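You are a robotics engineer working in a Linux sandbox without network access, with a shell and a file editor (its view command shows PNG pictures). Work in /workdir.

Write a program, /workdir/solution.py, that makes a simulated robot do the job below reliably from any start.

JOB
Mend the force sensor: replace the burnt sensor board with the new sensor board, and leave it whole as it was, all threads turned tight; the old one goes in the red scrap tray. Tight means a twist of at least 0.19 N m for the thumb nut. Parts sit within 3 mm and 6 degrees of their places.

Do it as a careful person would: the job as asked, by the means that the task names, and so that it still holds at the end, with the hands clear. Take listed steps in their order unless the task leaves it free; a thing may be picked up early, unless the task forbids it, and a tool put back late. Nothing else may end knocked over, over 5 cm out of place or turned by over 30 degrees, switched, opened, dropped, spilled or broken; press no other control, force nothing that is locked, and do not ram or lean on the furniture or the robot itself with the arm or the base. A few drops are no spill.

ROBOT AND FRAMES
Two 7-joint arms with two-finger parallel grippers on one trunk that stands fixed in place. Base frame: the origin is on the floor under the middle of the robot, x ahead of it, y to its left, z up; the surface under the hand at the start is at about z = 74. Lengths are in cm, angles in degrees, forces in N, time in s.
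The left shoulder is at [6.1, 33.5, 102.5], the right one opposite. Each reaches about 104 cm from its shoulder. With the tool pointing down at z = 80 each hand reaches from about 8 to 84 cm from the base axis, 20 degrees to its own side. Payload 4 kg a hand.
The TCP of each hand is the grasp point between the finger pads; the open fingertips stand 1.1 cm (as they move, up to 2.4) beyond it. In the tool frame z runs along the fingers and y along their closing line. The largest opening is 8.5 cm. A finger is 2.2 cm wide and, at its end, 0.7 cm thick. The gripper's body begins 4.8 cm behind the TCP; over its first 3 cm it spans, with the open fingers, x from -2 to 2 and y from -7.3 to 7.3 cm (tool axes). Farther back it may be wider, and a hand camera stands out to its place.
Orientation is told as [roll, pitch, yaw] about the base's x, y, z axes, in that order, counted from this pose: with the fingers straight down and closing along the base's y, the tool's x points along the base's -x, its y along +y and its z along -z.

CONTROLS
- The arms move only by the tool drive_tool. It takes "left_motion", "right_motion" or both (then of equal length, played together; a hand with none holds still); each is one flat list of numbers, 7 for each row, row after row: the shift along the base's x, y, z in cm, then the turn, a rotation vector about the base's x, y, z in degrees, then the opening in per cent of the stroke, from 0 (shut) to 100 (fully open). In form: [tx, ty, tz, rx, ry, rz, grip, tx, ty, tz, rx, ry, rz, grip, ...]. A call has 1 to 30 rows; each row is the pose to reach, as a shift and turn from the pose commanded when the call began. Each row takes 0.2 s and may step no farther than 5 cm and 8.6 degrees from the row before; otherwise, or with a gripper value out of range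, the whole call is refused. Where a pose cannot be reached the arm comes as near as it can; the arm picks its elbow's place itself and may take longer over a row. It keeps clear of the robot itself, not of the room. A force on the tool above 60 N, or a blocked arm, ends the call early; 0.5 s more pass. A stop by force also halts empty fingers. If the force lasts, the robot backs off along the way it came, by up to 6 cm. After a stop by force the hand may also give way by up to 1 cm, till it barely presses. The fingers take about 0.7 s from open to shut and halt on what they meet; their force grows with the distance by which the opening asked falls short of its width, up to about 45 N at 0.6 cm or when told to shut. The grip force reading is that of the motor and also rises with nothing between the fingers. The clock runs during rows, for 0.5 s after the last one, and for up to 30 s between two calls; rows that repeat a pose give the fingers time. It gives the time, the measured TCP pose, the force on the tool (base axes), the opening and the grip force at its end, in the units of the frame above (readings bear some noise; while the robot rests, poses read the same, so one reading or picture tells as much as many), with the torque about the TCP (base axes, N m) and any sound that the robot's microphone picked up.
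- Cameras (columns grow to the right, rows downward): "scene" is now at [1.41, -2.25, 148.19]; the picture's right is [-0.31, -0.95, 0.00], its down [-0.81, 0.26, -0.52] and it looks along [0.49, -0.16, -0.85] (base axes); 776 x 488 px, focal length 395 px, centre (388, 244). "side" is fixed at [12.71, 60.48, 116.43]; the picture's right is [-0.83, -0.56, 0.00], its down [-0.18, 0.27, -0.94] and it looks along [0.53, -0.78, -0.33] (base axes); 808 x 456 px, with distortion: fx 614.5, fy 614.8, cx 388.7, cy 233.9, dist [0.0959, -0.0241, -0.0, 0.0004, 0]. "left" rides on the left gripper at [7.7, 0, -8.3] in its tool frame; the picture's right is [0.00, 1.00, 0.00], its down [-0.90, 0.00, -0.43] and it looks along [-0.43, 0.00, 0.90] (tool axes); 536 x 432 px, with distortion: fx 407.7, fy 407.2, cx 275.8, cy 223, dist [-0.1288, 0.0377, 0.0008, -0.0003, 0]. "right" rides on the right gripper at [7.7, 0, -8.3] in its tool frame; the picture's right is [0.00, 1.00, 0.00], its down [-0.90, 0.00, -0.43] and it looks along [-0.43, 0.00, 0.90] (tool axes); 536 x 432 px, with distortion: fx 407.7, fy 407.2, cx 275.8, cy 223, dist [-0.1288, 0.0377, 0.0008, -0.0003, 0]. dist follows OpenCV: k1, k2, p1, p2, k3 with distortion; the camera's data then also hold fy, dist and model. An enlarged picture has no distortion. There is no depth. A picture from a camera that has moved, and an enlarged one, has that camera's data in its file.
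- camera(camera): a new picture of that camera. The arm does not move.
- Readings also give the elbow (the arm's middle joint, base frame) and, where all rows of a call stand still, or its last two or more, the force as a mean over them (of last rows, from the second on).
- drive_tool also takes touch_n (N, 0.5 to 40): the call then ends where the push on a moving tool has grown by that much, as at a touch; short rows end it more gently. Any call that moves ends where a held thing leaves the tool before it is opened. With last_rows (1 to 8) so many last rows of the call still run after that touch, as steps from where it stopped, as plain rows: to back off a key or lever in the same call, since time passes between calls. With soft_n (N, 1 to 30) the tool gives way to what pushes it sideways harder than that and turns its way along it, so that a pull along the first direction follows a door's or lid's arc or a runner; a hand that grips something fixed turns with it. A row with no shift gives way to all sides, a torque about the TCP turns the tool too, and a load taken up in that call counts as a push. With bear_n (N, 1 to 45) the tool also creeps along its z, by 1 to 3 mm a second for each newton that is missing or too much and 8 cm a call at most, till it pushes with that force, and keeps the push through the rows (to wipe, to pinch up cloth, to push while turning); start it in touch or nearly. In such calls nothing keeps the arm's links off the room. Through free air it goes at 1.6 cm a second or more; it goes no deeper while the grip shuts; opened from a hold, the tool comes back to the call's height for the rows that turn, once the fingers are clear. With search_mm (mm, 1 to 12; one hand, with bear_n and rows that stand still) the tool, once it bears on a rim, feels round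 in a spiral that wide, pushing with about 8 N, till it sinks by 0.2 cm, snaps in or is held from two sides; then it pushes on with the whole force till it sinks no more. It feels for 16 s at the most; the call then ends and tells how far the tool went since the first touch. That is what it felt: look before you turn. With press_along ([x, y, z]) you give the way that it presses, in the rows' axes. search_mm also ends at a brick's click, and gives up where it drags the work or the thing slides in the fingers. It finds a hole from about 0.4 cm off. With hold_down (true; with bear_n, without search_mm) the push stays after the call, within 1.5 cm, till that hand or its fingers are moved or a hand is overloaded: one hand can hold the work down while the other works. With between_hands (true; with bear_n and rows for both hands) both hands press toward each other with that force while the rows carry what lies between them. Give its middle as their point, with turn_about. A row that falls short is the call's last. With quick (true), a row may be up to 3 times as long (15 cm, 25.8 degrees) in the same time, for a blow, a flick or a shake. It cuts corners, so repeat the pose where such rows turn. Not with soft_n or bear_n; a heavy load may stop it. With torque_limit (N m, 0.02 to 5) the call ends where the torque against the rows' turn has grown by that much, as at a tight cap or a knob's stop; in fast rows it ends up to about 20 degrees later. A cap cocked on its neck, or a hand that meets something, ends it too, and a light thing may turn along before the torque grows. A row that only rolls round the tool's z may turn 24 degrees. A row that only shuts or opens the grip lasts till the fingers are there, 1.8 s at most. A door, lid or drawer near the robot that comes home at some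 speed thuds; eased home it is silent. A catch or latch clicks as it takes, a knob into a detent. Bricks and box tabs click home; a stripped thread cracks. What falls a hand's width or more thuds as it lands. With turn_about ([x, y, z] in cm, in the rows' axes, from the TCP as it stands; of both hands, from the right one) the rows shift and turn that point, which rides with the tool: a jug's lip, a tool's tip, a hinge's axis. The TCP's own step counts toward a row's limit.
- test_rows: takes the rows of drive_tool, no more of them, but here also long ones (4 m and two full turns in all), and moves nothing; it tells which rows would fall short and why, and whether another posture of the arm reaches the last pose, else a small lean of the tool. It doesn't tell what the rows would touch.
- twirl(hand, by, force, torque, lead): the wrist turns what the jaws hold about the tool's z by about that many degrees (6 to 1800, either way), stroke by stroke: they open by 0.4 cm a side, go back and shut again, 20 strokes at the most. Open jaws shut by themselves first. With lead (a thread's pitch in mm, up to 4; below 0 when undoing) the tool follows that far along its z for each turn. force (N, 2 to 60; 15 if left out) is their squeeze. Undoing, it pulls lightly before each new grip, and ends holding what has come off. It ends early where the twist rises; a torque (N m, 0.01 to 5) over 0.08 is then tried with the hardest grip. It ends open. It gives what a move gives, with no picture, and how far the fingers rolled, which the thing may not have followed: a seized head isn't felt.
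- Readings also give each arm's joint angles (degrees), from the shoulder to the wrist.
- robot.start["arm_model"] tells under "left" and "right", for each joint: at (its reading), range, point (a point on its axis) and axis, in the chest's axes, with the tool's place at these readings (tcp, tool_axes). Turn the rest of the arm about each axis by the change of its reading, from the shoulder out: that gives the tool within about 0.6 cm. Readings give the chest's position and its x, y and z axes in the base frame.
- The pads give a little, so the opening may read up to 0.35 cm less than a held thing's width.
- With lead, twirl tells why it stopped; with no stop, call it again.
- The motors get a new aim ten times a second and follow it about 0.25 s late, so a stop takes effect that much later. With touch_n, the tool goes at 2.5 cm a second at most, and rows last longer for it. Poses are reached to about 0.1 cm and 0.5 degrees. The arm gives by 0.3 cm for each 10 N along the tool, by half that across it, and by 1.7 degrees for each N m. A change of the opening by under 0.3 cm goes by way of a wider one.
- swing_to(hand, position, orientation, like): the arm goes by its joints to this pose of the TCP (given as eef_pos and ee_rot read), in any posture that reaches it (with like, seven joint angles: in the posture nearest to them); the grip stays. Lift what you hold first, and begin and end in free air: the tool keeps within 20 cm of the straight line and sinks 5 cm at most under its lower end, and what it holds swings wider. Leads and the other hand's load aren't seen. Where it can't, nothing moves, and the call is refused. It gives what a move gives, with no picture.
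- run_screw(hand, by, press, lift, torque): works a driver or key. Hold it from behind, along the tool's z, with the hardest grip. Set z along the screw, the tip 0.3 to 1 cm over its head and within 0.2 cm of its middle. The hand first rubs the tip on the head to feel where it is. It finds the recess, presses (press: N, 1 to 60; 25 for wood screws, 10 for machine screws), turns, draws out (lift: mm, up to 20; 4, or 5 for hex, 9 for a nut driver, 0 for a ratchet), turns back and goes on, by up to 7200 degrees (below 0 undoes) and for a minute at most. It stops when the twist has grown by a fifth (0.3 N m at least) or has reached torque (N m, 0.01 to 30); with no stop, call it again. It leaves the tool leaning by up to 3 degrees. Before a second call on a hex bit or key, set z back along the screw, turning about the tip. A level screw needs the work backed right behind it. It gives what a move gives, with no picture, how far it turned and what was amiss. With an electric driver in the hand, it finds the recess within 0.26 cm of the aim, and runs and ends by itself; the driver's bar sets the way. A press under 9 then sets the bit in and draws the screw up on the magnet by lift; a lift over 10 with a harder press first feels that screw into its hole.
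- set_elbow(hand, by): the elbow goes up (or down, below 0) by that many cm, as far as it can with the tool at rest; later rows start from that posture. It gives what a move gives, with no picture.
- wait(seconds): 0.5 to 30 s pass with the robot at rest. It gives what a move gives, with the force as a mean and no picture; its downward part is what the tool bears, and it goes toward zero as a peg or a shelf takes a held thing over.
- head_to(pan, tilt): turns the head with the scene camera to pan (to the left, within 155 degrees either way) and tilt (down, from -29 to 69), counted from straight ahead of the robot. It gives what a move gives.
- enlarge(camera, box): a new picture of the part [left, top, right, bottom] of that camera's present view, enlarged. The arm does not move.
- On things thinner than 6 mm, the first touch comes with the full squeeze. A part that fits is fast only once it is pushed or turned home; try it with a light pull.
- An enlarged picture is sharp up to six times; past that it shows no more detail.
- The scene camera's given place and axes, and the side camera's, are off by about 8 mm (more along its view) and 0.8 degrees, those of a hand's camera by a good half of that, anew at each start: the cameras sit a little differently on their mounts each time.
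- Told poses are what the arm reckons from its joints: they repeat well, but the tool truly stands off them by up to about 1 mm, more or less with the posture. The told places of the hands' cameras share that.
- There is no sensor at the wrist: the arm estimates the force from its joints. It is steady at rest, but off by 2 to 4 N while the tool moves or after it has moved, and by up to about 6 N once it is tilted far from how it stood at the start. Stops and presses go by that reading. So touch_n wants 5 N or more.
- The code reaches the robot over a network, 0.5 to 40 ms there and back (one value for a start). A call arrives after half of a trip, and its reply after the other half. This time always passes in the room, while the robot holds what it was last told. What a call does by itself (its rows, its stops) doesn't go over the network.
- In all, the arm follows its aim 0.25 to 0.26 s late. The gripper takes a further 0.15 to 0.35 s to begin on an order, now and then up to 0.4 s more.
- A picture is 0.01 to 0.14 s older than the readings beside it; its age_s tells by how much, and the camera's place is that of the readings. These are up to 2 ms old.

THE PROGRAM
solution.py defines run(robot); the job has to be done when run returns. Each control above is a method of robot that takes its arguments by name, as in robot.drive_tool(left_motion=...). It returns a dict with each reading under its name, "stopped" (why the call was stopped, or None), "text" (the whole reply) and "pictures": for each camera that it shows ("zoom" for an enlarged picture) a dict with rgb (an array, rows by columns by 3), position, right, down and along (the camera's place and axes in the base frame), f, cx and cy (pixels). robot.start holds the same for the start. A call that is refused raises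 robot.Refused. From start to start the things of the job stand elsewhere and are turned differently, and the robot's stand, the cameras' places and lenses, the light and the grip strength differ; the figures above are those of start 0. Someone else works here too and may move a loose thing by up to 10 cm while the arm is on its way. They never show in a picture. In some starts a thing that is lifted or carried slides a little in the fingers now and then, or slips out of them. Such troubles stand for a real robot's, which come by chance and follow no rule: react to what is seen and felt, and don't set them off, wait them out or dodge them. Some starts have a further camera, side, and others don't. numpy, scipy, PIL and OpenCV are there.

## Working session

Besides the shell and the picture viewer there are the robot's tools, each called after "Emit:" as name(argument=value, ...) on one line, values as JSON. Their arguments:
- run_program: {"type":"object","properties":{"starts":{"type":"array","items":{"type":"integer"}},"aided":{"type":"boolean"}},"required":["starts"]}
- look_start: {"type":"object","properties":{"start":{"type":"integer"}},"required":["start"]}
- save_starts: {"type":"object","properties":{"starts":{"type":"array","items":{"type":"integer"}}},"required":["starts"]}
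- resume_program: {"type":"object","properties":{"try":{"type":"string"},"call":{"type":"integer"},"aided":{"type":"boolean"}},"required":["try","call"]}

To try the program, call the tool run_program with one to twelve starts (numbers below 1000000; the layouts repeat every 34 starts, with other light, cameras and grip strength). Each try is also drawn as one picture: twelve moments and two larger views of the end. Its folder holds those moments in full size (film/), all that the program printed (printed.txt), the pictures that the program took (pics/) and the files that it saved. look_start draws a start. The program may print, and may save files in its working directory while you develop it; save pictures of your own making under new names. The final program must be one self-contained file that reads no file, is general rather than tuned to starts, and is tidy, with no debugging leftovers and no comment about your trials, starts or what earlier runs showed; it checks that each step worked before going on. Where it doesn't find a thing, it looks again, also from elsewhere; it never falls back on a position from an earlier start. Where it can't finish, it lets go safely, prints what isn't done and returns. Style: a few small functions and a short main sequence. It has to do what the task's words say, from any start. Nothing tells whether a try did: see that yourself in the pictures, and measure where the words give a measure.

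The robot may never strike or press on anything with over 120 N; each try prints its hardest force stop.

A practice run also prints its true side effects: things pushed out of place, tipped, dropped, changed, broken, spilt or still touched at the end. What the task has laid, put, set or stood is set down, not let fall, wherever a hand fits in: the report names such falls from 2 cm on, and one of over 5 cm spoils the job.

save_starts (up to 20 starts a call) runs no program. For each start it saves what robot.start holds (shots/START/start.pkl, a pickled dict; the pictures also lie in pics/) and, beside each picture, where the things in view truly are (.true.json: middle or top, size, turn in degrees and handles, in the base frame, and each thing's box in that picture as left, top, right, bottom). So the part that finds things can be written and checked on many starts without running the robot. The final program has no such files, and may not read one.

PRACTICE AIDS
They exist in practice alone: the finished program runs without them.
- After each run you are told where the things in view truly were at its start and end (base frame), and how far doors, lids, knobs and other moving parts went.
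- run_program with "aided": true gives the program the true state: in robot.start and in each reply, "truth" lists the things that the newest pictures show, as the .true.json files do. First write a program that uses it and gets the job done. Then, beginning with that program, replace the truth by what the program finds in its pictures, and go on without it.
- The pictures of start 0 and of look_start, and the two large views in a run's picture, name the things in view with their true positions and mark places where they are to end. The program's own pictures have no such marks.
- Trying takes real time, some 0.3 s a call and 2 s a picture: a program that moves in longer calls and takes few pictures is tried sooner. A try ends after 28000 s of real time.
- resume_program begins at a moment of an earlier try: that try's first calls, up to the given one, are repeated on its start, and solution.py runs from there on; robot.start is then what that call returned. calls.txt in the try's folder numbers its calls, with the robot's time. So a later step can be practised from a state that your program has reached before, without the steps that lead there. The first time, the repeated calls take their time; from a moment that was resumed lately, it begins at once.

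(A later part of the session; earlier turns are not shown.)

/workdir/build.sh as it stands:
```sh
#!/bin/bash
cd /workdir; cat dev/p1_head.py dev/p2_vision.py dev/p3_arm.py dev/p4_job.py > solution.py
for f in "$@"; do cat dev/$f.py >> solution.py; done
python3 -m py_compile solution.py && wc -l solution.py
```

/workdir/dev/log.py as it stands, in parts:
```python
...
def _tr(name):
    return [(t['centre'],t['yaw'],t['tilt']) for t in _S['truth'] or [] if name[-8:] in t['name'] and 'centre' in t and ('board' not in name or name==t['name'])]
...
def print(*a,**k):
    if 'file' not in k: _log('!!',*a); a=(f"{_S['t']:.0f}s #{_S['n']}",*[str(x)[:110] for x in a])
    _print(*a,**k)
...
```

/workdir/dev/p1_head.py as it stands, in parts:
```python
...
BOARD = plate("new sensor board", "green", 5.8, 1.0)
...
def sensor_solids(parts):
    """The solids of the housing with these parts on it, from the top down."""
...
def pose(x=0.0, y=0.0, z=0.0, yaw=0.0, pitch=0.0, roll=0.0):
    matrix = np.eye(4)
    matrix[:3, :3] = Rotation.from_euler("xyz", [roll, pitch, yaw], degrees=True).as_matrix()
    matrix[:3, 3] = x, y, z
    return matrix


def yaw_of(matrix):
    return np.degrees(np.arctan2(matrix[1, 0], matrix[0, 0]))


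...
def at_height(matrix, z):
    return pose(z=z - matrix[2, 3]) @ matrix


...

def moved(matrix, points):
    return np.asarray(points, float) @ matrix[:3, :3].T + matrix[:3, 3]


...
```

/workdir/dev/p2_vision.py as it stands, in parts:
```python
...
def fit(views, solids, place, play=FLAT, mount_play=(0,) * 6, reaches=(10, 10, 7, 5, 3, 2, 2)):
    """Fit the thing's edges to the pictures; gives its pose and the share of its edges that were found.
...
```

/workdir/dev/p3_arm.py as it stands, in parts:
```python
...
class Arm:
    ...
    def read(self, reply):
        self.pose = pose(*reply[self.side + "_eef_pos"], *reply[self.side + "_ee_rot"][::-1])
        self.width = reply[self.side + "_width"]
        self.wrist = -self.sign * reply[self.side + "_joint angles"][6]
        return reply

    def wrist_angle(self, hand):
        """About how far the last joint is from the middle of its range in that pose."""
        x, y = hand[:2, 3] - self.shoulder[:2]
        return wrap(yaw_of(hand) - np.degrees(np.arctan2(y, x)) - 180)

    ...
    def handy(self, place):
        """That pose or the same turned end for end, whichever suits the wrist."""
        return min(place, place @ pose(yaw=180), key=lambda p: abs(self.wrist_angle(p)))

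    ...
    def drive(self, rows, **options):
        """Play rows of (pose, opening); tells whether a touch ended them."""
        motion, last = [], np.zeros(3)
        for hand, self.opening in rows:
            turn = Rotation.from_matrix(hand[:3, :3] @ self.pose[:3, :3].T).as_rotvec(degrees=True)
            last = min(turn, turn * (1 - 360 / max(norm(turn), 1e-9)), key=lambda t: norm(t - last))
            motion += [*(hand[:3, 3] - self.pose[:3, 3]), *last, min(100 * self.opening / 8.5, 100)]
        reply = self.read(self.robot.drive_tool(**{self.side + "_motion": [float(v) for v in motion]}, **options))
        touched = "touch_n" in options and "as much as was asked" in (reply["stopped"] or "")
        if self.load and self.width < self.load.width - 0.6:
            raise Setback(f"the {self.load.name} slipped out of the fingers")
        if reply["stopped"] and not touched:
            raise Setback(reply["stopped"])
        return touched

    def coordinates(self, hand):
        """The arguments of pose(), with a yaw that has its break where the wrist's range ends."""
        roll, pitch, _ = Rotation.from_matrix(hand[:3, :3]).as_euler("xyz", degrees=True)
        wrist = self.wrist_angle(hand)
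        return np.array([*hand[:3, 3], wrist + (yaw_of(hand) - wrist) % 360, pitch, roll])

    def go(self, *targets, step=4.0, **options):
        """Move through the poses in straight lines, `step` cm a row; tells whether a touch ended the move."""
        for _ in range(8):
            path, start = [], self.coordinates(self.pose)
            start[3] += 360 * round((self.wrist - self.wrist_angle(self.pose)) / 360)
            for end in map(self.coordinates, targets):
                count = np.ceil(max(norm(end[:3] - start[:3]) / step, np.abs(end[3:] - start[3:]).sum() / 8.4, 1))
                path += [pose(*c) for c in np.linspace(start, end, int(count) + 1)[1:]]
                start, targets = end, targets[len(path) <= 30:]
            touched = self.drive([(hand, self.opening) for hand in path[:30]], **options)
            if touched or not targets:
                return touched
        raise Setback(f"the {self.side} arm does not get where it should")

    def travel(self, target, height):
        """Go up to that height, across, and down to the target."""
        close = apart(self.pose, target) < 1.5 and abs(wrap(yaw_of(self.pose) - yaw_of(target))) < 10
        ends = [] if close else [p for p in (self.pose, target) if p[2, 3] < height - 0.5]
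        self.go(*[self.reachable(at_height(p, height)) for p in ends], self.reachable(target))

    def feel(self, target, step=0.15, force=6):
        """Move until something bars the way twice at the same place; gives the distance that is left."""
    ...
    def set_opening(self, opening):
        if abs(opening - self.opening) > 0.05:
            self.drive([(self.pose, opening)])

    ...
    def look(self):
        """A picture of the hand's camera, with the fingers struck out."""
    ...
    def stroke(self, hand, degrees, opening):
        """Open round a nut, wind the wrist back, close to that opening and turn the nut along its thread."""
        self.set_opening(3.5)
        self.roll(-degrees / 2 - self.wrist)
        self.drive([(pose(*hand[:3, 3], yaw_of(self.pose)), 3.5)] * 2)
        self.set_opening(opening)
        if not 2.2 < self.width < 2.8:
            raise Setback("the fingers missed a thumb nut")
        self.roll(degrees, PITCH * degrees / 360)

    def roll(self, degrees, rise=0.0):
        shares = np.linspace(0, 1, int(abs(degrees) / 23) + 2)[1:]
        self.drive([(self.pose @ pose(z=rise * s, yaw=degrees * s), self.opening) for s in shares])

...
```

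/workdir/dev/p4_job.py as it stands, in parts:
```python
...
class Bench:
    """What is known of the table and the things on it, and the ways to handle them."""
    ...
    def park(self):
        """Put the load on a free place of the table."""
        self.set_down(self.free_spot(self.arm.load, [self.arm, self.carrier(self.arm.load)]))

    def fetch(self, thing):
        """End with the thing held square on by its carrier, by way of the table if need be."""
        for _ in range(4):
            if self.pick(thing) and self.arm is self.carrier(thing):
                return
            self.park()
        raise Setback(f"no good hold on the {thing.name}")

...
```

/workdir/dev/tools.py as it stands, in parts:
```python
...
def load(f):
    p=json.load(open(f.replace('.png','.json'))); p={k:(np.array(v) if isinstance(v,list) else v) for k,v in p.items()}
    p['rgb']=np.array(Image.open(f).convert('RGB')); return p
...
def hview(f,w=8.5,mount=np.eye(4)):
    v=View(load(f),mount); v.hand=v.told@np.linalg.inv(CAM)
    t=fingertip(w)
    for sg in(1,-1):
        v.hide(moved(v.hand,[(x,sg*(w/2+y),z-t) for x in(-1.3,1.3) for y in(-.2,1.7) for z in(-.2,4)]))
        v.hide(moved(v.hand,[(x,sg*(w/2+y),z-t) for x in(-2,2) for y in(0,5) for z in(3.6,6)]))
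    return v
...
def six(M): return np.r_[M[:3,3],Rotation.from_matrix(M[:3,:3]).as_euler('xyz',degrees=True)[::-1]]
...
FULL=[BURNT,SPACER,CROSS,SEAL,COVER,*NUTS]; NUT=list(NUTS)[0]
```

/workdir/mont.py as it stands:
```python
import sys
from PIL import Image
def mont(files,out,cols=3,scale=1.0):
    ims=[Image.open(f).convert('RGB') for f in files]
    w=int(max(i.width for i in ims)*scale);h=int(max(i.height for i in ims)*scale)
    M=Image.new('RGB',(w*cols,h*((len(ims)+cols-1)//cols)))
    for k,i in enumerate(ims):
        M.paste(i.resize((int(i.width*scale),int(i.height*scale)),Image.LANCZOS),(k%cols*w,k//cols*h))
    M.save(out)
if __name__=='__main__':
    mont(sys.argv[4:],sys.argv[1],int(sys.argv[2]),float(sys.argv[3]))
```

```bash
cd /workdir; cat runs/012_start19/log.txt | cut -c1-190 | tail -n +28 | grep -v "camera {\|colour_share\|candidates"
```

```text
  31.2 #19 >> pick  new sensor board
  35.9 #20       drive l 14  [35.9, 45.98, 102.0] [0.0, 0.1, 90.0] w 8.53 0.0 F [1.8, -0.7, 1.1] j [-37, 106, 109]
  40.2 #22       drive l 15  [75.22, 6.28, 88.36] [-4.1, 4.8, 119.6] w 8.53 0.1 F [0.7, 0.3, 0.5] j [-23, 16, 36]
  40.2 #23    fit [] [s] [ 74.7   6.1  74.  120.    0.    0. ] -> [[ 74.53   6.21  74.   122.61   0.     0.  ],0.99] 
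  40.2 #23    recognise   new sensor board -> [ 74.53   6.21  74.   122.61   0.     0.  ] [([74.5, 6.2, 74.5], -57.0, 0)]
  42.5 #24       drive l 3  [74.98, 5.66, 79.29] [-0.1, 8.1, 122.7] w 7.0 0.1 F [0.4, -0.3, 0.6] j [-25, 30, 32]
  42.5 #25    fit [] [s] [ 74.7   6.1  74.  120.    0.    0. ] -> [[ 74.54   6.23  74.   122.78   0.     0.  ],0.96] 
  42.5 #25    recognise   new sensor board -> [ 74.54   6.23  74.   122.78   0.     0.  ] [([74.5, 6.2, 74.5], -57.0, 0)]
  42.5 #25 >> take  new sensor board [ 74.54   6.23  74.   122.78   0.     0.  ] G(4.0 [ 74.94   5.61  76.31 122.78   8.     0.  ] 7.0)
  44.5 #26       drive l 1  [74.91, 5.48, 78.25] [-0.1, 8.1, 122.7] w 7.0 0.0 F [0.8, 0.3, 3.3] j [-25, 30, 32]
  47.1 #27       drive l 7 {'touch_n': 8} [74.93, 5.74, 76.38] [-0.1, 8.1, 122.7] w 7.0 0.2 F [0.7, -0.1, 2.3] j [-24, 31, 32]
  48.8 #28       drive l 1  [74.9, 5.69, 76.4] [0.3, 7.9, 122.8] w 5.81 46.4 F [0.4, 1.5, 1.2] j [-24, 30, 32]
  50.5 #29       drive l 6 {'touch_n': 20} [74.92, 5.68, 79.36] [0.3, 7.9, 122.8] w 5.81 46.1 F [-0.2, 1.5, -0.2] j [-24, 29, 32]
  50.5 #30 >> set_down  [54.9  -6.5  74.   89.46  0.    0.  ]
  53.7 #31       drive l 12  [54.91, -7.07, 79.97] [0.0, 8.2, 89.5] w 5.81 46.5 F [-0.5, 0.6, 0.2] j [-32, 68, 39]
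  55.4 #32       drive l 6 {'touch_n': 8} [54.93, -7.23, 77.15] [0.1, 7.6, 89.5] w 5.81 46.5 F [0.0, 0.2, 1.3] j [-32, 68, 37]
  57.8 #33       drive l 8 {'touch_n': 6} [54.92, -7.14, 76.35] [0.5, 7.8, 89.5] w 5.81 46.0 F [-0.6, 1.2, 1.7] j [-32, 68, 38] TOUCH
  59.2 #34       drive l 1  [54.9, -7.13, 76.33] [0.5, 7.8, 89.5] w 6.6 0.0 F [-0.7, 0.5, 0.4] j [-32, 68, 38]
  60.7 #35       drive l 1  [54.9, -7.14, 79.76] [0.5, 7.8, 89.5] w 6.6 0.0 F [0.9, 1.5, 0.3] j [-33, 67, 38]
  60.7 #35 >> pick  new sensor board
  61.9 #36       drive l 3  [54.86, -6.45, 88.32] [0.2, 0.2, 89.6] w 8.53 0.1 F [-0.5, 0.8, 0.3] j [-31, 56, 38]
  61.9 #37    fit [] [s] [54.9 -6.5 74.  90.   0.   0. ] -> [[54.86 -6.46 74.   89.35  0.    0.  ],0.96] 
  61.9 #37    recognise   new sensor board -> [54.86 -6.46 74.   89.35  0.    0.  ] [([54.9, -6.5, 74.5], -90.0, 0)]
  64.2 #38       drive l 3  [54.97, -6.46, 79.21] [0.0, -0.1, 89.1] w 7.0 0.0 F [-1.3, 0.3, 1.9] j [-28, 61, 37]
  64.2 #39    fit [] [s] [54.9 -6.5 74.  90.   0.   0. ] -> [[54.92 -6.46 74.   89.27  0.    0.  ],0.93] 
  64.2 #39    recognise   new sensor board -> [54.92 -6.46 74.   89.27  0.    0.  ] [([54.9, -6.5, 74.5], -90.0, 0)]
  64.2 #39 >> take  new sensor board [54.92 -6.46 74.   89.27  0.    0.  ] G(0.0 [54.92 -6.46 76.17 89.27  0.    0.  ] 7.0)
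  65.3 #40       drive l 1  [54.82, -6.48, 78.14] [0.0, -0.1, 89.6] w 7.0 0.0 F [1.9, -1.3, 1.4] j [-28, 62, 36]
  67.2 #41       drive l 7 {'touch_n': 8} [54.94, -6.45, 76.17] [0.0, -0.1, 89.1] w 7.0 0.0 F [0.9, 0.1, 1.7] j [-28, 62, 36]
  69.0 #42       drive l 1  [54.99, -6.41, 76.17] [0.0, 0.2, 89.0] w 5.81 46.7 F [-0.4, -0.9, 1.1] j [-28, 62, 36]
  70.8 #43       drive l 6 {'touch_n': 20} [54.94, -6.48, 79.19] [0.0, 0.2, 89.0] w 5.81 46.5 F [1.3, -0.1, -0.4] j [-28, 61, 37]
  70.8 #43 >> line_up  [64.54  4.99 85.   89.46  0.    0.  ]
  72.9 #44       drive l 8  [64.55, 5.04, 87.66] [-0.2, -0.1, 89.8] w 5.81 46.6 F [-0.4, 0.4, 0.0] j [-30, 49, 52]
  72.9 #45    fit [] [s] [64.56  5.   85.49 89.8  -0.1  -0.2 ] -> [[64.58  5.08 85.53 89.78 -0.15 -0.21],0.85] 
  72.9 #45    measure_load left -> True [ 0.04 -0.03 -2.13 -0.02 -0.05 -0.01] world [64.58  5.08 85.53 89.78 -0.15 -0.21] [([64.6, 5.1, 86.0], -90.0, 0)]
  73.9 #46       drive l 2  [64.57, 4.9, 87.14] [0.3, 0.0, 89.2] w 5.81 47.1 F [-0.2, 0.3, 1.6] j [-30, 49, 53]
  74.6 #47       drive l 1  [64.45, 5.03, 87.11] [-0.3, 0.0, 89.7] w 5.81 46.4 F [0.9, -0.8, 0.8] j [-30, 50, 52]
  75.3 #48       drive l 1  [64.56, 4.9, 87.19] [0.2, 0.0, 89.2] w 5.81 45.8 F [-0.2, -0.9, 0.9] j [-30, 49, 53]
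  75.3 #49 >> set_down  [54.9  -6.5  74.   89.46  0.    0.  ]
  77.5 #50       drive l 8  [54.89, -6.54, 79.65] [0.1, 0.2, 89.4] w 5.81 46.8 F [0.3, -0.4, -0.1] j [-29, 61, 36]
  79.3 #51       drive l 6 {'touch_n': 8} [54.81, -6.51, 76.88] [-0.3, 0.1, 89.4] w 5.81 45.8 F [0.1, -0.4, 1.7] j [-28, 62, 35]
  81.7 #52       drive l 8 {'touch_n': 6} [54.99, -6.55, 76.17] [0.0, 0.2, 89.7] w 5.81 46.5 F [0.8, 1.0, 1.2] j [-28, 62, 35] TOUCH
  83.0 #53       drive l 1  [54.89, -6.55, 76.17] [0.0, 0.2, 89.7] w 6.6 0.1 F [1.4, 0.0, 1.3] j [-28, 62, 35]
  83.7 #54       drive l 1  [54.91, -6.53, 79.67] [0.0, 0.2, 89.8] w 6.6 0.1 F [-0.1, 0.2, 0.7] j [-29, 61, 36]
  86.4 #55       drive l 11  [64.44, 1.11, 87.94] [0.3, -0.1, 26.2] w 3.54 0.1 F [0.7, -0.2, 0.5] j [-40, 41, 111]
  88.3 #56       drive l 7 {'touch_n': 8} [64.53, 1.25, 85.44] [-0.1, 0.0, 26.4] w 3.54 0.0 F [-0.1, 0.2, 2.4] j [-40, 44, 110]
  89.3 #57       drive l 1  [64.58, 1.25, 85.53] [-0.2, 0.0, 6.9] w 3.54 0.1 F [1.4, 0.2, 1.6] j [-54, 44, 125]
  90.2 #58       drive l 2  [64.49, 1.24, 85.45] [-0.2, 0.0, 6.9] w 3.54 0.0 F [0.2, 1.0, 2.1] j [-54, 44, 125]
  91.5 #59       drive l 1  [64.5, 1.21, 85.47] [-0.3, 0.0, 6.9] w 2.55 46.9 F [0.8, -1.0, 2.2] j [-54, 44, 125]
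  96.1 #60       drive l 12  [64.46, 1.16, 85.57] [0.5, -0.3, -93.1] w 2.55 46.6 F [0.2, 0.3, 0.0] j [58, 48, -94]
  97.5 #61       drive l 7 {'touch_n': 7} [64.46, 1.16, 85.57] [0.5, -0.2, -93.3] w 2.55 46.9 F [-0.4, -0.4, -1.5] j [58, 48, -94] TOUCH
  97.5 #61    pulls_free left -> False 
  97.5 #61 !! False
  97.5 #61 >> recover 
  99.1 #62       wait {'seconds': 1}
 100.4 #63       drive l 1  [64.47, 1.16, 85.58] [0.6, -0.2, -93.3] w 3.33 0.1 F [0.9, -1.1, 0.5] j [58, 48, -94]
 101.3 #64       drive l 2  [64.46, 1.25, 88.34] [0.6, -0.2, -93.3] w 3.33 0.1 F [1.4, 0.3, 0.2] j [58, 45, -95]
 101.3 #64 >> scrap  new sensor board
 106.3 #65       drive l 22  [36.0, 46.07, 102.01] [-0.1, -0.2, 90.1] w 3.33 0.1 F [0.9, 0.6, 0.4] j [36, 108, 117]
 106.3 #65 >> find_tray 
 106.3 #66    in_tray  new sensor board -> False 
 106.3 #66 >> pick  new sensor board
 110.2 #67       drive l 15  [55.02, -6.67, 88.16] [-0.1, -0.3, 89.8] w 8.53 0.0 F [0.2, 1.0, 0.5] j [17, 56, 59]
 110.2 #68    fit [] [s] [54.9 -6.5 74.  90.   0.   0. ] -> [[54.96 -6.53 74.   89.88  0.    0.  ],0.95] 
 110.2 #68    recognise   new sensor board -> [54.96 -6.53 74.   89.88  0.    0.  ] [([54.9, -6.5, 74.5], -90.0, 0)]
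 111.6 #69       drive l 3  [54.94, -6.53, 79.23] [0.2, 0.3, 89.8] w 7.0 0.0 F [0.3, -1.0, 1.3] j [17, 62, 61]
 111.6 #70    fit [] [s] [54.9 -6.5 74.  90.   0.   0. ] -> [[54.89 -6.48 74.   89.74  0.    0.  ],0.85] 
 111.6 #70    recognise   new sensor board -> [54.89 -6.48 74.   89.74  0.    0.  ] [([54.9, -6.5, 74.5], -90.0, 0)]
 111.6 #70 >> take  new sensor board [54.89 -6.48 74.   89.74  0.    0.  ] G(0.0 [54.89 -6.48 76.17 89.74  0.    0.  ] 7.0)
 112.7 #71       drive l 1  [54.98, -6.37, 78.19] [-0.2, 0.2, 89.8] w 7.0 0.1 F [-0.6, 0.1, 1.9] j [16, 63, 61]
 114.6 #72       drive l 7 {'touch_n': 8} [54.87, -6.51, 76.17] [-0.3, -0.4, 89.8] w 7.0 0.0 F [0.3, -0.2, 1.3] j [16, 63, 61]
 116.5 #73       drive l 1  [54.87, -6.52, 76.19] [0.2, -0.4, 89.8] w 5.81 46.4 F [0.1, -0.7, 1.0] j [16, 62, 61]
 118.2 #74       drive l 6 {'touch_n': 20} [54.85, -6.55, 79.16] [0.2, -0.4, 89.8] w 5.81 46.5 F [0.2, 1.7, 0.7] j [16, 62, 60]
 121.8 #75       drive l 26  [64.69, 14.42, 88.29] [-0.2, 0.0, -179.4] w 1.77 1.9 F [-0.3, 1.8, 0.0] j [36, 61, -1] stopped in row 16 (left hand): the held thing left the tool; the commanded
 121.8 #75 !! Setback: the new sensor board slipped out of the fingers
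 121.8 #75 >> recover 
 123.3 #76       wait {'seconds': 1}
 124.0 #77       drive l 1  [64.64, 14.19, 88.3] [0.1, -0.2, -179.7] w 0.0 30.7 F [-0.2, -0.4, 0.5] j [36, 61, -1]
 124.0 #77 >> scrap  new sensor board
 127.1 #78       drive l 12  [35.96, 46.08, 102.01] [0.0, 0.1, 90.0] w 0.0 30.7 F [1.5, -0.4, 1.8] j [29, 108, 117]
 127.1 #78 >> find_tray 
 127.1 #79    in_tray  new sensor board -> False 
 127.1 #79 >> pick  new sensor board
 130.7 #80       drive l 12  [67.89, 14.24, 88.22] [-0.3, -0.3, -179.7] w 8.53 0.0 F [-0.1, 1.3, 1.0] j [32, 50, -4]
 130.7 #81    fit [] [s] [ 65.1  13.9  74.  170.    0.    0. ] -> [[ 65.16  13.76  74.   169.51   0.     0.  ],0.70] 
 130.7 #81    recognise   new sensor board -> [ 65.16  13.76  74.   169.51   0.     0.  ] [([65.4, 13.6, 75.3], -11.0, 166)]
 133.2 #82       drive l 7  [62.01, 14.47, 79.57] [3.0, 16.2, 169.3] w 7.0 0.2 F [1.3, 1.2, 2.0] j [21, 95, 22]
 133.2 #83    fit [] [s] [64.54  4.99 82.1  89.46  0.    0.  ] -> [[64.45  4.88 82.04 89.91 -0.38  0.25],0.60] 
 133.2 #83    fit [] [s] [64.54  4.99 82.9  89.46  0.    0.  ] -> [[64.64  5.06 82.85 89.05 -0.44  0.04],0.28] 
 133.2 #83    fit [] [s] [ 65.4  13.6  74.  170.    0.    0. ] -> [[ 65.57  13.71  74.   168.8    0.     0.  ],0.41] 
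 133.2 #83    recognise   new sensor board -> None [([65.4, 13.6, 75.3], -11.0, 166)]
 133.2 #83 !! Setback: the new sensor board is no longer where it was
 133.2 #83 >> recover 
 135.1 #84       wait {'seconds': 1}
 136.8 #85       drive l 5  [62.04, 14.51, 88.34] [3.1, 16.4, 169.3] w 7.0 0.0 F [0.6, 0.2, 0.7] j [28, 91, 17]
```

View /workdir/runs/012_start19/film.png

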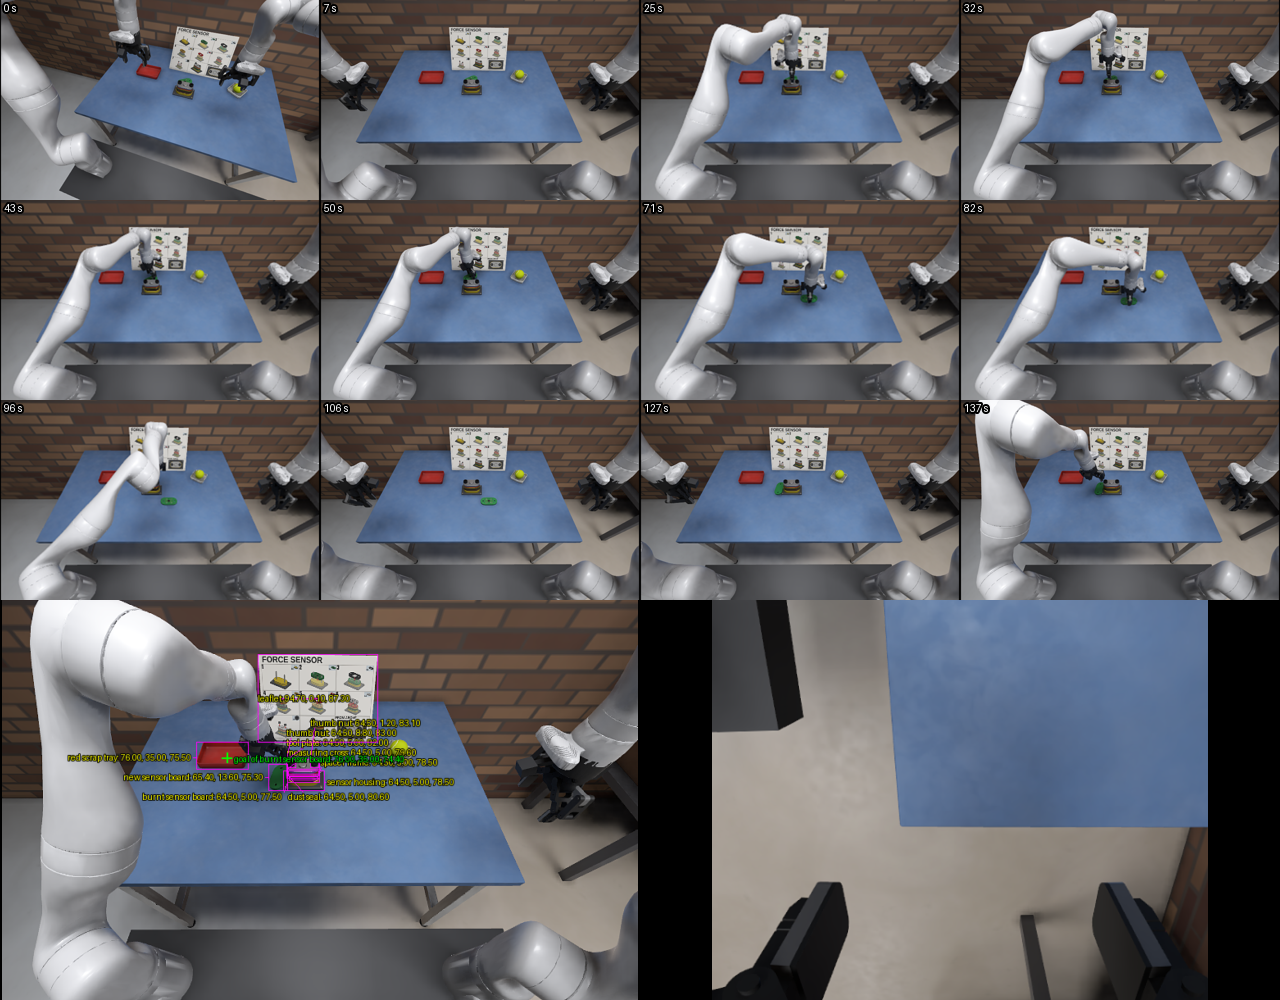

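```bash
cd /workdir && ls runs/012_start0 runs/012_start0/pics | head -70 | tr '\n' ' '; grep -n "left the tool" runs/012_start19/log.txt | cut -c100-; python3 - <<'E'
import json
t=json.load(open('/workdir/shots/0/pics/000_scene.true.json'))
for k in t:
    if k!='things': print(k,t[k])
for x in t['things']: print({k:v for k,v in x.items() if k!='box'})
E
```

```text
runs/012_start0: calls.txt film film.png log.txt pics printed.txt solution.py  runs/012_start0/pics: 000_left.json 000_left.png 000_right.json 000_right.png 000_scene.json 000_scene.png 000_side.json 000_side.png 005_scene.json 005_scene.png 006_scene.json 006_scene.png 012_right.json 012_right.png 015_right.json 015_right.png 017_right.json 017_right.png 020_right.json 020_right.png 022_right.json 022_right.png 023_scene.json 023_scene.png 025_scene.json 025_scene.png 027_right.json 027_right.png 029_right.json 029_right.png 041_right.json 041_right.png 043_right.json 043_right.png 051_right.json 051_right.png 055_scene.json 055_scene.png 076_scene.json 076_scene.png 080_left.json 080_left.png 082_left.json 082_left.png 084_left.json 084_left.png 087_left.json 087_left.png 089_left.json 089_left.png 091_left.json 091_left.png 094_left.json 094_left.png 097_left.json 097_left.png 105_left.json 105_left.png 113_left.json 113_left.png  0.0] j [36, 61, -1] stopped in row 16 (left hand): the held thing left the tool; the commanded pose is now the measured one
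time_s 0.0
{'name': 'new sensor board', 'centre': [56.5, -20.3, 74.5], 'size': [11.0, 5.8, 1.0], 'yaw': 108.0, 'tilt': 0, 'foot_top_z': [74.0, 75.0]}
{'name': 'spacer frame', 'centre': [64.5, -15.0, 78.5], 'size': [10.4, 5.2, 1.0], 'yaw': -90.0, 'tilt': 0, 'foot_top_z': [78.0, 79.0]}
{'name': 'measuring cross', 'centre': [64.5, -15.0, 79.6], 'size': [11.0, 5.8, 1.2], 'yaw': -90.0, 'tilt': 0, 'foot_top_z': [79.0, 80.2]}
{'name': 'dust seal', 'centre': [64.5, -15.0, 80.6], 'size': [10.4, 5.2, 0.9], 'yaw': -90.0, 'tilt': 0, 'foot_top_z': [80.2, 81.1]}
{'name': 'tool plate', 'centre': [64.5, -15.0, 82.0], 'size': [10.8, 5.6, 1.8], 'yaw': -90.0, 'tilt': 0, 'foot_top_z': [81.1, 82.9]}
{'name': 'thumb nut', 'centre': [64.5, -11.2, 83.0], 'size': [2.6, 2.6, 1.8], 'yaw': -90.0, 'tilt': 0, 'foot_top_z': [82.1, 83.9]}
{'name': 'thumb nut', 'centre': [64.5, -18.8, 83.0], 'size': [2.6, 2.6, 1.8], 'yaw': -90.0, 'tilt': 0, 'foot_top_z': [82.1, 83.9]}
{'name': 'burnt sensor board', 'centre': [64.5, -15.0, 77.5], 'size': [11.0, 5.8, 1.0], 'yaw': -90.0, 'tilt': 0, 'foot_top_z': [77.0, 78.0]}
{'name': 'red scrap tray', 'top': [76.0, 15.0, 74.4], 'size': [15.8, 10.3], 'yaw': -90.0}
{'name': 'sensor housing', 'centre': [64.5, -15.0, 78.5], 'size': [14.0, 8.4, 9.0], 'yaw': -90.0, 'tilt': 0, 'foot_top_z': [74.0, 83.0]}
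{'name': 'tennis ball', 'centre': [69.4, -50.8, 77.7], 'size': [6.6, 6.6, 6.6], 'yaw': -82.0, 'tilt': 0, 'foot_top_z': [74.4, 81.0]}
```

```bash
cd /workdir && ls runs/012_start19/pics/*left.png | tail -5; python3 mont.py v/a.png 3 1.0 runs/012_start0/pics/0{27,29,41,51}_right.png $(ls runs/012_start19/pics/*left.png | tail -2); cat > /tmp/t.py <<'E'
exec(open('/workdir/dev/tools.py').read())
m=pose(0.07,0.19,0.32,-0.45,-0.38,-0.16)
for n,w in (('022',8.5),('027',8.5),('029',6.3),('041',8.5),('043',7),('051',5.8)):
    v=hview(f'runs/012_start0/pics/{n}_right.png',w,m)
    p,s=fit([v],sensor_solids(FULL),pose(64.44,-15.02,74.01,-89.94)); print(n,six(p),s)
E
python3 /tmp/t.py
```

```text
runs/012_start19/pics/054_left.png
runs/012_start19/pics/081_left.png
runs/012_start19/pics/083_left.png
runs/012_start19/pics/096_left.png
runs/012_start19/pics/098_left.png
022 [ 64.465 -15.015  74.01  -89.759   0.      0.   ] 0.8855291576673866
027 [ 64.443 -14.991  74.01  -89.496   0.      0.   ] 0.8023598820058997
029 [ 64.493 -15.047  74.01  -89.228   0.      0.   ] 0.7815699658703071
041 [ 64.642 -14.968  74.01  -87.742   0.      0.   ] 0.8303030303030303
043 [ 64.818 -14.966  74.01  -88.567   0.      0.   ] 0.7195121951219512
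051 [ 64.466 -15.053  74.01  -89.713   0.      0.   ] 0.45278450363196127
```

View /workdir/v/a.png

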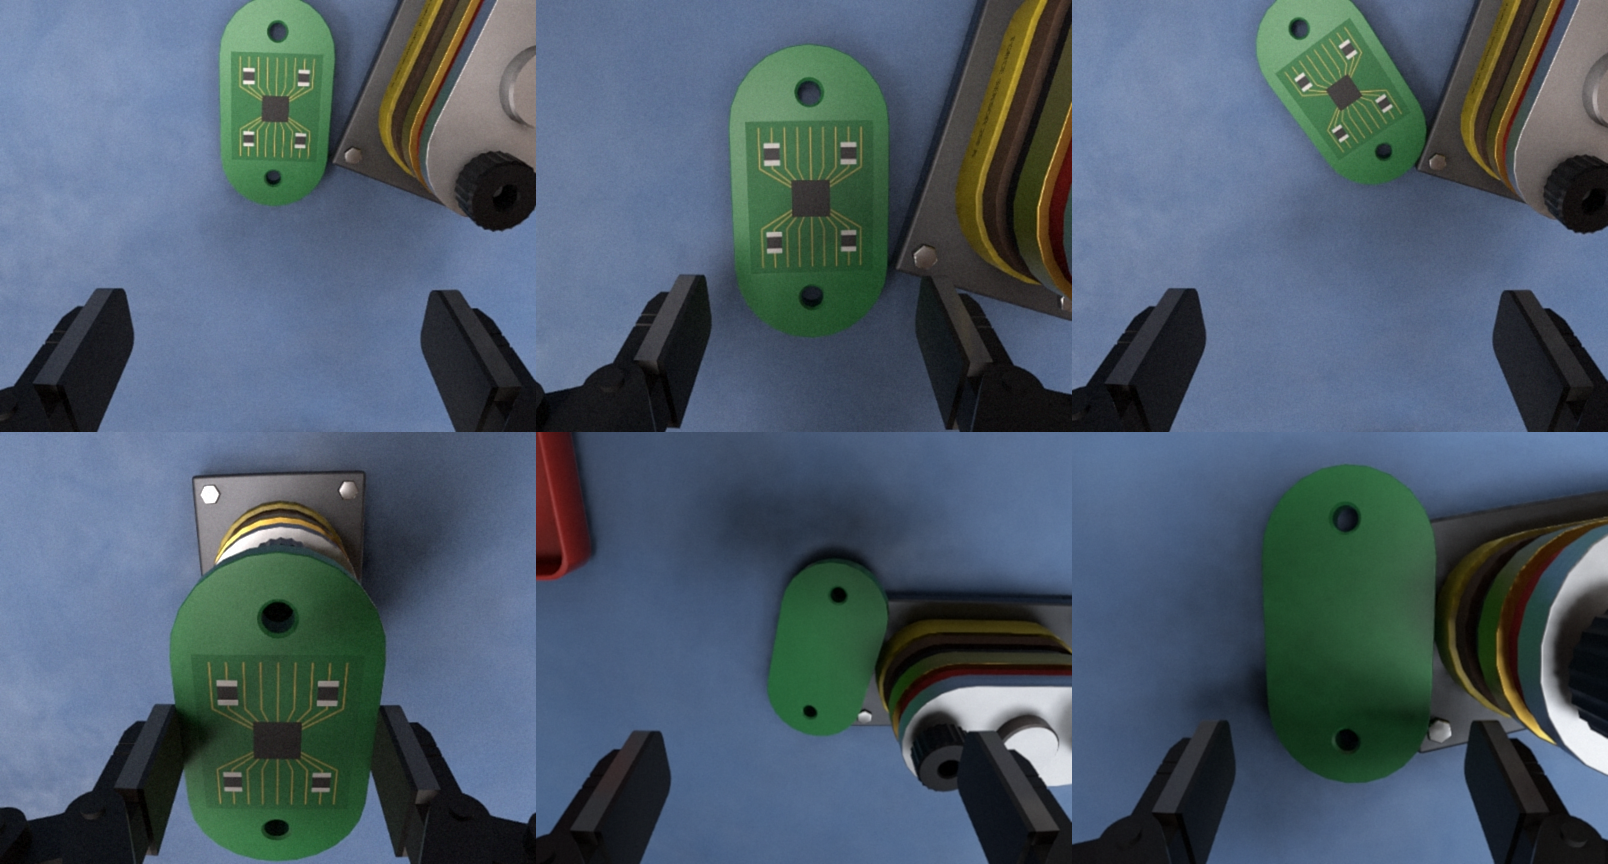

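```bash
cd /workdir && grep -h "as much as" runs/00[3-7]*/printed.txt | head -2 | cut -c1-400; grep "calibrate" runs/012_start19/log.txt; python3 - <<'E'
p='dev/p3_arm.py'; s=open(p).read()
s=s.replace('''        self.pose = pose(*reply[self.side + "_eef_pos"], *reply[self.side + "_ee_rot"][::-1])
''','''        self.pose = self.aim = pose(*reply[self.side + "_eef_pos"], *reply[self.side + "_ee_rot"][::-1])
''')
s=s.replace('''            turn = Rotation.from_matrix(hand[:3, :3] @ self.pose[:3, :3].T).as_rotvec(degrees=True)''','''            turn = Rotation.from_matrix(hand[:3, :3] @ self.aim[:3, :3].T).as_rotvec(degrees=True)''')
s=s.replace('''motion += [*(hand[:3, 3] - self.pose[:3, 3]),''','''motion += [*(hand[:3, 3] - self.aim[:3, 3]),''')
s=s.replace('''        touched = "touch_n" in options''','''        if not reply["stopped"] and "bear_n" not in options:
            self.aim = between(hand, self.pose, 0.2 if norm(hand[:3, 3] - self.pose[:3, 3]) < 0.3 else 1)
        touched = "touch_n" in options''')
s=s.replace('path, start = [], self.coordinates(self.pose)','path, start = [], self.coordinates(self.aim)')
s=s.replace('self.wrist - self.wrist_angle(self.pose))','self.wrist - self.wrist_angle(self.aim))')
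s=s.replace('self.drive([(self.pose, opening)])','self.drive([(self.aim, opening)])')
s=s.replace('yaw_of(self.pose)), 3.5)] * 2)','yaw_of(self.aim)), 3.5)] * 2)')
s=s.replace('[(self.pose @ pose(z=rise * s','[(self.aim @ pose(z=rise * s')
open(p,'w').write(s)
p='dev/p1_head.py'; s=open(p).read()
s=s.replace('''def moved(matrix, points):''','''def between(start, end, share):
    """The pose at that share of the way from one pose to another."""
    step = inv(start) @ end
    step[:3, :3] = Rotation.from_rotvec(share * Rotation.from_matrix(step[:3, :3]).as_rotvec()).as_matrix()
    step[:3, 3] *= share
    return start @ step


def moved(matrix, points):''')
open(p,'w').write(s)
E
cat > dev/e1.py <<'E'

def _T(b,name='new sensor board'):
    b.robot.camera(camera='scene'); print(_tr(name),_tr('sensor housing'))
def drag(b,xy,away,n=6):
    arm=b.arm; hand=arm.handy(pose(*xy,0,np.degrees(np.arctan2(away[1],away[0]))))
    arm.opening=0.3; b.travel(at_height(hand,b.table+7))
    arm.feel(at_height(hand,b.table+2.6),step=0.3)
    arm.go(pose(*(4*np.array(away)))@arm.aim,step=0.4,bear_n=n)
    arm.go(at_height(arm.aim,b.cruise)); _T(b)
def _run(robot):
    b=Bench(robot); b.arm=b.fitter=a=b.arms[1]; b.sensor=pose(64.54,4.99,74,89.46)
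    drag(b,(65.3,13.7),(0,1))
    b.arm.opening=8.5
    b.fetch(BOARD)
    o=b.arms[0]
    b.travel(pose(42,0,94,90)); a.look()
    for arm,y in ((a,2),(o,-8)):
        arm.go(pose(42,y,94,90*arm.sign,88)) if arm is a else arm.go(pose(42,-25,94,-90),pose(42,y,94,-90,88))
    a.look(); o.look(); _T(b)
    o.go(pose(42,-25,94,-90),o.rest); a.go(pose(42,0,94,90))
    for arm,y in ((a,2),(o,-8)):
        arm.go(pose(42,y,94,180),pose(42,y,94,180,0,88)) if arm is a else arm.go(pose(42,-25,94,180),pose(42,y,94,180,0,-88))
    a.look(); o.look(); _T(b)
    o.go(pose(42,-25,94,180),o.rest); a.go(pose(42,0,94,180))
    b.park()
E
./build.sh log e1
```

```text
touch 8.5: t=12.6 pos=[ 42.   -24.96  75.1 ] rot=[-0.1, -0.1, -90.1] w=8.53 ff=0.3 F=[ 1.4 -1.8  2.3] T=[0.27, 0.26, 0.19] j=[-6.8, 42.1, -27.1, 120.7, 42.4, 27.0, 36.7] stop=stopped in row 25 (right hand): the force on the tool changed by as much as was asked; the commanded pose now lies on the row's line, as far along as the tool got
     ["stopped in row 25 (right hand): the force on the tool changed by as much as was asked; the commanded pose now lies on the row's line, as far along as the tool got"]
  31.2 #18    calibrate left [s,s,s,s] [64.44  4.89 74.   90.18  0.    0.  ] -> [64.54  4.99 74.   89.46  0.    0.  ] [-0.03 -0.07  0.33  0.43  0.   -0.16]
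1019 solution.py
```

Emit:
resume_program(try="runs/012_start19", call=85, aided=true)

```text
start 19: the program crashed; ended at 148 s after 5 calls; force stops 0; side effects: none; picture: runs/013_start19/film.png
truly, at the start (base frame, cm): new sensor board middle [74.5, 6.2, 74.5], turned -57.0 degrees; spacer frame middle [64.5, 5.0, 78.5], turned -90.0 degrees; measuring cross middle [64.5, 5.0, 79.6], turned -90.0 degrees; dust seal middle [64.5, 5.0, 80.6], turned -90.0 degrees; tool plate middle [64.5, 5.0, 82.0], turned -90.0 degrees; thumb nut middle [64.5, 8.8, 83.0], turned -90.0 degrees; thumb nut middle [64.5, 1.2, 83.0], turned -90.0 degrees; burnt sensor board middle [64.5, 5.0, 77.5], turned -90.0 degrees; red scrap tray top [76.0, 35.0, 74.4], turned -90.0 degrees; sensor housing middle [64.5, 5.0, 78.5], turned -90.0 degrees; tennis ball middle [77.1, -30.0, 77.7], turned -124.0 degrees; white dish middle [77.1, -30.0, 75.2], turned -124.0 degrees
truly, at the end (base frame, cm): new sensor board middle [65.3, 16.0, 74.5], turned -9.0 degrees; spacer frame middle [64.5, 5.0, 78.5], turned -90.0 degrees; measuring cross middle [64.5, 5.0, 79.6], turned -90.0 degrees; dust seal middle [64.5, 5.0, 80.6], turned -90.0 degrees; tool plate middle [64.5, 5.0, 82.0], turned -90.0 degrees; thumb nut middle [64.5, 8.8, 83.0], turned -90.0 degrees; thumb nut middle [64.5, 1.2, 83.1], turned 166.0 degrees; burnt sensor board middle [64.5, 5.0, 77.5], turned -90.0 degrees; red scrap tray top [76.0, 35.0, 74.4], turned -90.0 degrees; sensor housing middle [64.5, 5.0, 78.5], turned -90.0 degrees; red scrap tray middle [76.0, 35.0, 75.5], turned -90.0 degrees; leaflet middle [94.7, 0.1, 87.3], turned -91.0 degrees
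Traceback (most recent call last):
  File "solution.py", line 994, in run
    t=_time.time(); _run(_R(robot)); _print('real',round(_time.time()-t))
                    ~~~~^^^^^^^^^^^
  File "solution.py", line 1006, in _run
    drag(b,(65.3,13.7),(0,1))
    ~~~~^^^^^^^^^^^^^^^^^^^^^
  File "solution.py", line 1003, in drag
    arm.go(at_height(arm.aim,b.cruise)); _T(b)
    ~~~~~~^^^^^^^^^^^^^^^^^^^^^^^^^^^^^
  File "solution.py", line 398, in go
    touched = self.drive([(hand, self.opening) for hand in path[:30]], **options)
  File "solution.py", line 380, in drive
    raise Setback(reply["stopped"])
<run_path>.Setback: stopped in row 3 (left hand): the held thing left the tool; the commanded pose is now the measured one
```

```bash
cd /workdir; cat runs/013_start19/log.txt | cut -c1-250
```

```text
 140.1 #1       drive l 14  [65.32, 13.65, 81.0] [0.1, -0.1, 90.0] w 0.31 0.1 F [-0.4, 0.3, 1.1] j [10, 62, 77]
 142.9 #2       drive l 15 {'touch_n': 6} [65.33, 13.66, 78.47] [0.0, 0.0, 90.1] w 0.0 11.3 F [1.4, 0.0, 2.4] j [11, 64, 78] TOUCH
 144.4 #3       drive l 13 {'touch_n': 6} [65.29, 13.71, 78.5] [-0.2, 0.1, 90.1] w 0.2 0.1 F [0.5, 0.4, 1.1] j [11, 64, 78] TOUCH
 147.5 #4       drive l 10 {'bear_n': 6} [65.31, 17.64, 77.37] [0.0, 0.1, 90.0] w 0.0 6.8 F [0.3, -0.1, 5.9] j [10, 67, 82]
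 148.4 #5       drive l 3  [65.53, 17.67, 80.43] [-1.0, 0.2, 90.0] w 0.31 0.0 F [3.2, 0.4, 6.1] j [9, 67, 81] stopped in row 3 (left hand): the held thing left the tool; the commanded pose is now the measured one
```

```bash
cd /workdir && sed -i 's/arm.opening=0.3;/arm.opening=1.0;/; s/^    drag(b,(65.3,13.7),(0,1))/    drag(b,(65.3,13.7),(0,1)); drag(b,(65.3,16),(0,1),10); drag(b,(65.3,18),(-1,0),4); a.mount=pose(-0.03,-0.07,0.33,0.43,0,-0.16); a.calibrated=True/' dev/e1.py && ./build.sh log e1
```

```text
1019 solution.py
```

Emit:
resume_program(try="runs/012_start19", call=85, aided=true)

```text
start 19: the program crashed; ended at 186 s after 29 calls; force stops 0; side effects: none; picture: runs/014_start19/film.png
truly, at the start (base frame, cm): new sensor board middle [74.5, 6.2, 74.5], turned -57.0 degrees; spacer frame middle [64.5, 5.0, 78.5], turned -90.0 degrees; measuring cross middle [64.5, 5.0, 79.6], turned -90.0 degrees; dust seal middle [64.5, 5.0, 80.6], turned -90.0 degrees; tool plate middle [64.5, 5.0, 82.0], turned -90.0 degrees; thumb nut middle [64.5, 8.8, 83.0], turned -90.0 degrees; thumb nut middle [64.5, 1.2, 83.0], turned -90.0 degrees; burnt sensor board middle [64.5, 5.0, 77.5], turned -90.0 degrees; red scrap tray top [76.0, 35.0, 74.4], turned -90.0 degrees; sensor housing middle [64.5, 5.0, 78.5], turned -90.0 degrees; tennis ball middle [77.1, -30.0, 77.7], turned -124.0 degrees; white dish middle [77.1, -30.0, 75.2], turned -124.0 degrees
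truly, at the end (base frame, cm): new sensor board middle [62.0, 20.4, 74.5], turned -10.0 degrees; spacer frame middle [64.5, 5.0, 78.5], turned -90.0 degrees; measuring cross middle [64.5, 5.0, 79.6], turned -90.0 degrees; dust seal middle [64.5, 5.0, 80.6], turned -90.0 degrees; tool plate middle [64.5, 5.0, 82.0], turned -90.0 degrees; thumb nut middle [64.5, 8.8, 83.0], turned -90.0 degrees; thumb nut middle [64.5, 1.2, 83.1], turned 166.0 degrees; burnt sensor board middle [64.5, 5.0, 77.5], turned -90.0 degrees; red scrap tray top [76.0, 35.0, 74.4], turned -90.0 degrees; sensor housing middle [64.5, 5.0, 78.5], turned -90.0 degrees; red scrap tray middle [76.0, 35.0, 75.5], turned -90.0 degrees; leaflet middle [94.7, 0.1, 87.3], turned -91.0 degrees
148s #6 [([65.6, 16.4, 74.5], -10.0, 180)] [([64.5, 5.0, 78.5], -90.0, 0)]
158s #12 [([65.6, 20.5, 74.5], -9.0, 180)] [([64.5, 5.0, 78.5], -90.0, 0)]
170s #18 [([62.0, 20.4, 74.5], -9.0, 180)] [([64.5, 5.0, 78.5], -90.0, 0)]
Traceback (most recent call last):
  File "solution.py", line 994, in run
    t=_time.time(); _run(_R(robot)); _print('real',round(_time.time()-t))
                    ~~~~^^^^^^^^^^^
  File "solution.py", line 1010, in _run
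    b.travel(pose(42,0,94,90)); a.look()
    ~~~~~~~~^^^^^^^^^^^^^^^^^^
  File "solution.py", line 528, in travel
    self.arm.travel(target, self.cruise)
    ~~~~~~~~~~~~~~~^^^^^^^^^^^^^^^^^^^^^
  File "solution.py", line 407, in travel
    self.go(*[self.reachable(at_height(p, height)) for p in ends], self.reachable(target))
    ~~~~~~~^^^^^^^^^^^^^^^^^^^^^^^^^^^^^^^^^^^^^^^^^^^^^^^^^^^^^^^^^^^^^^^^^^^^^^^^^^^^^^^
  File "solution.py", line 398, in go
    touched = self.drive([(hand, self.opening) for hand in path[:30]], **options)
  File "solution.py", line 378, in drive
    raise Setback(f"the {self.load.name} slipped out of the fingers")
<run_path>.Setback: the new sensor board slipped out of the fingers
```

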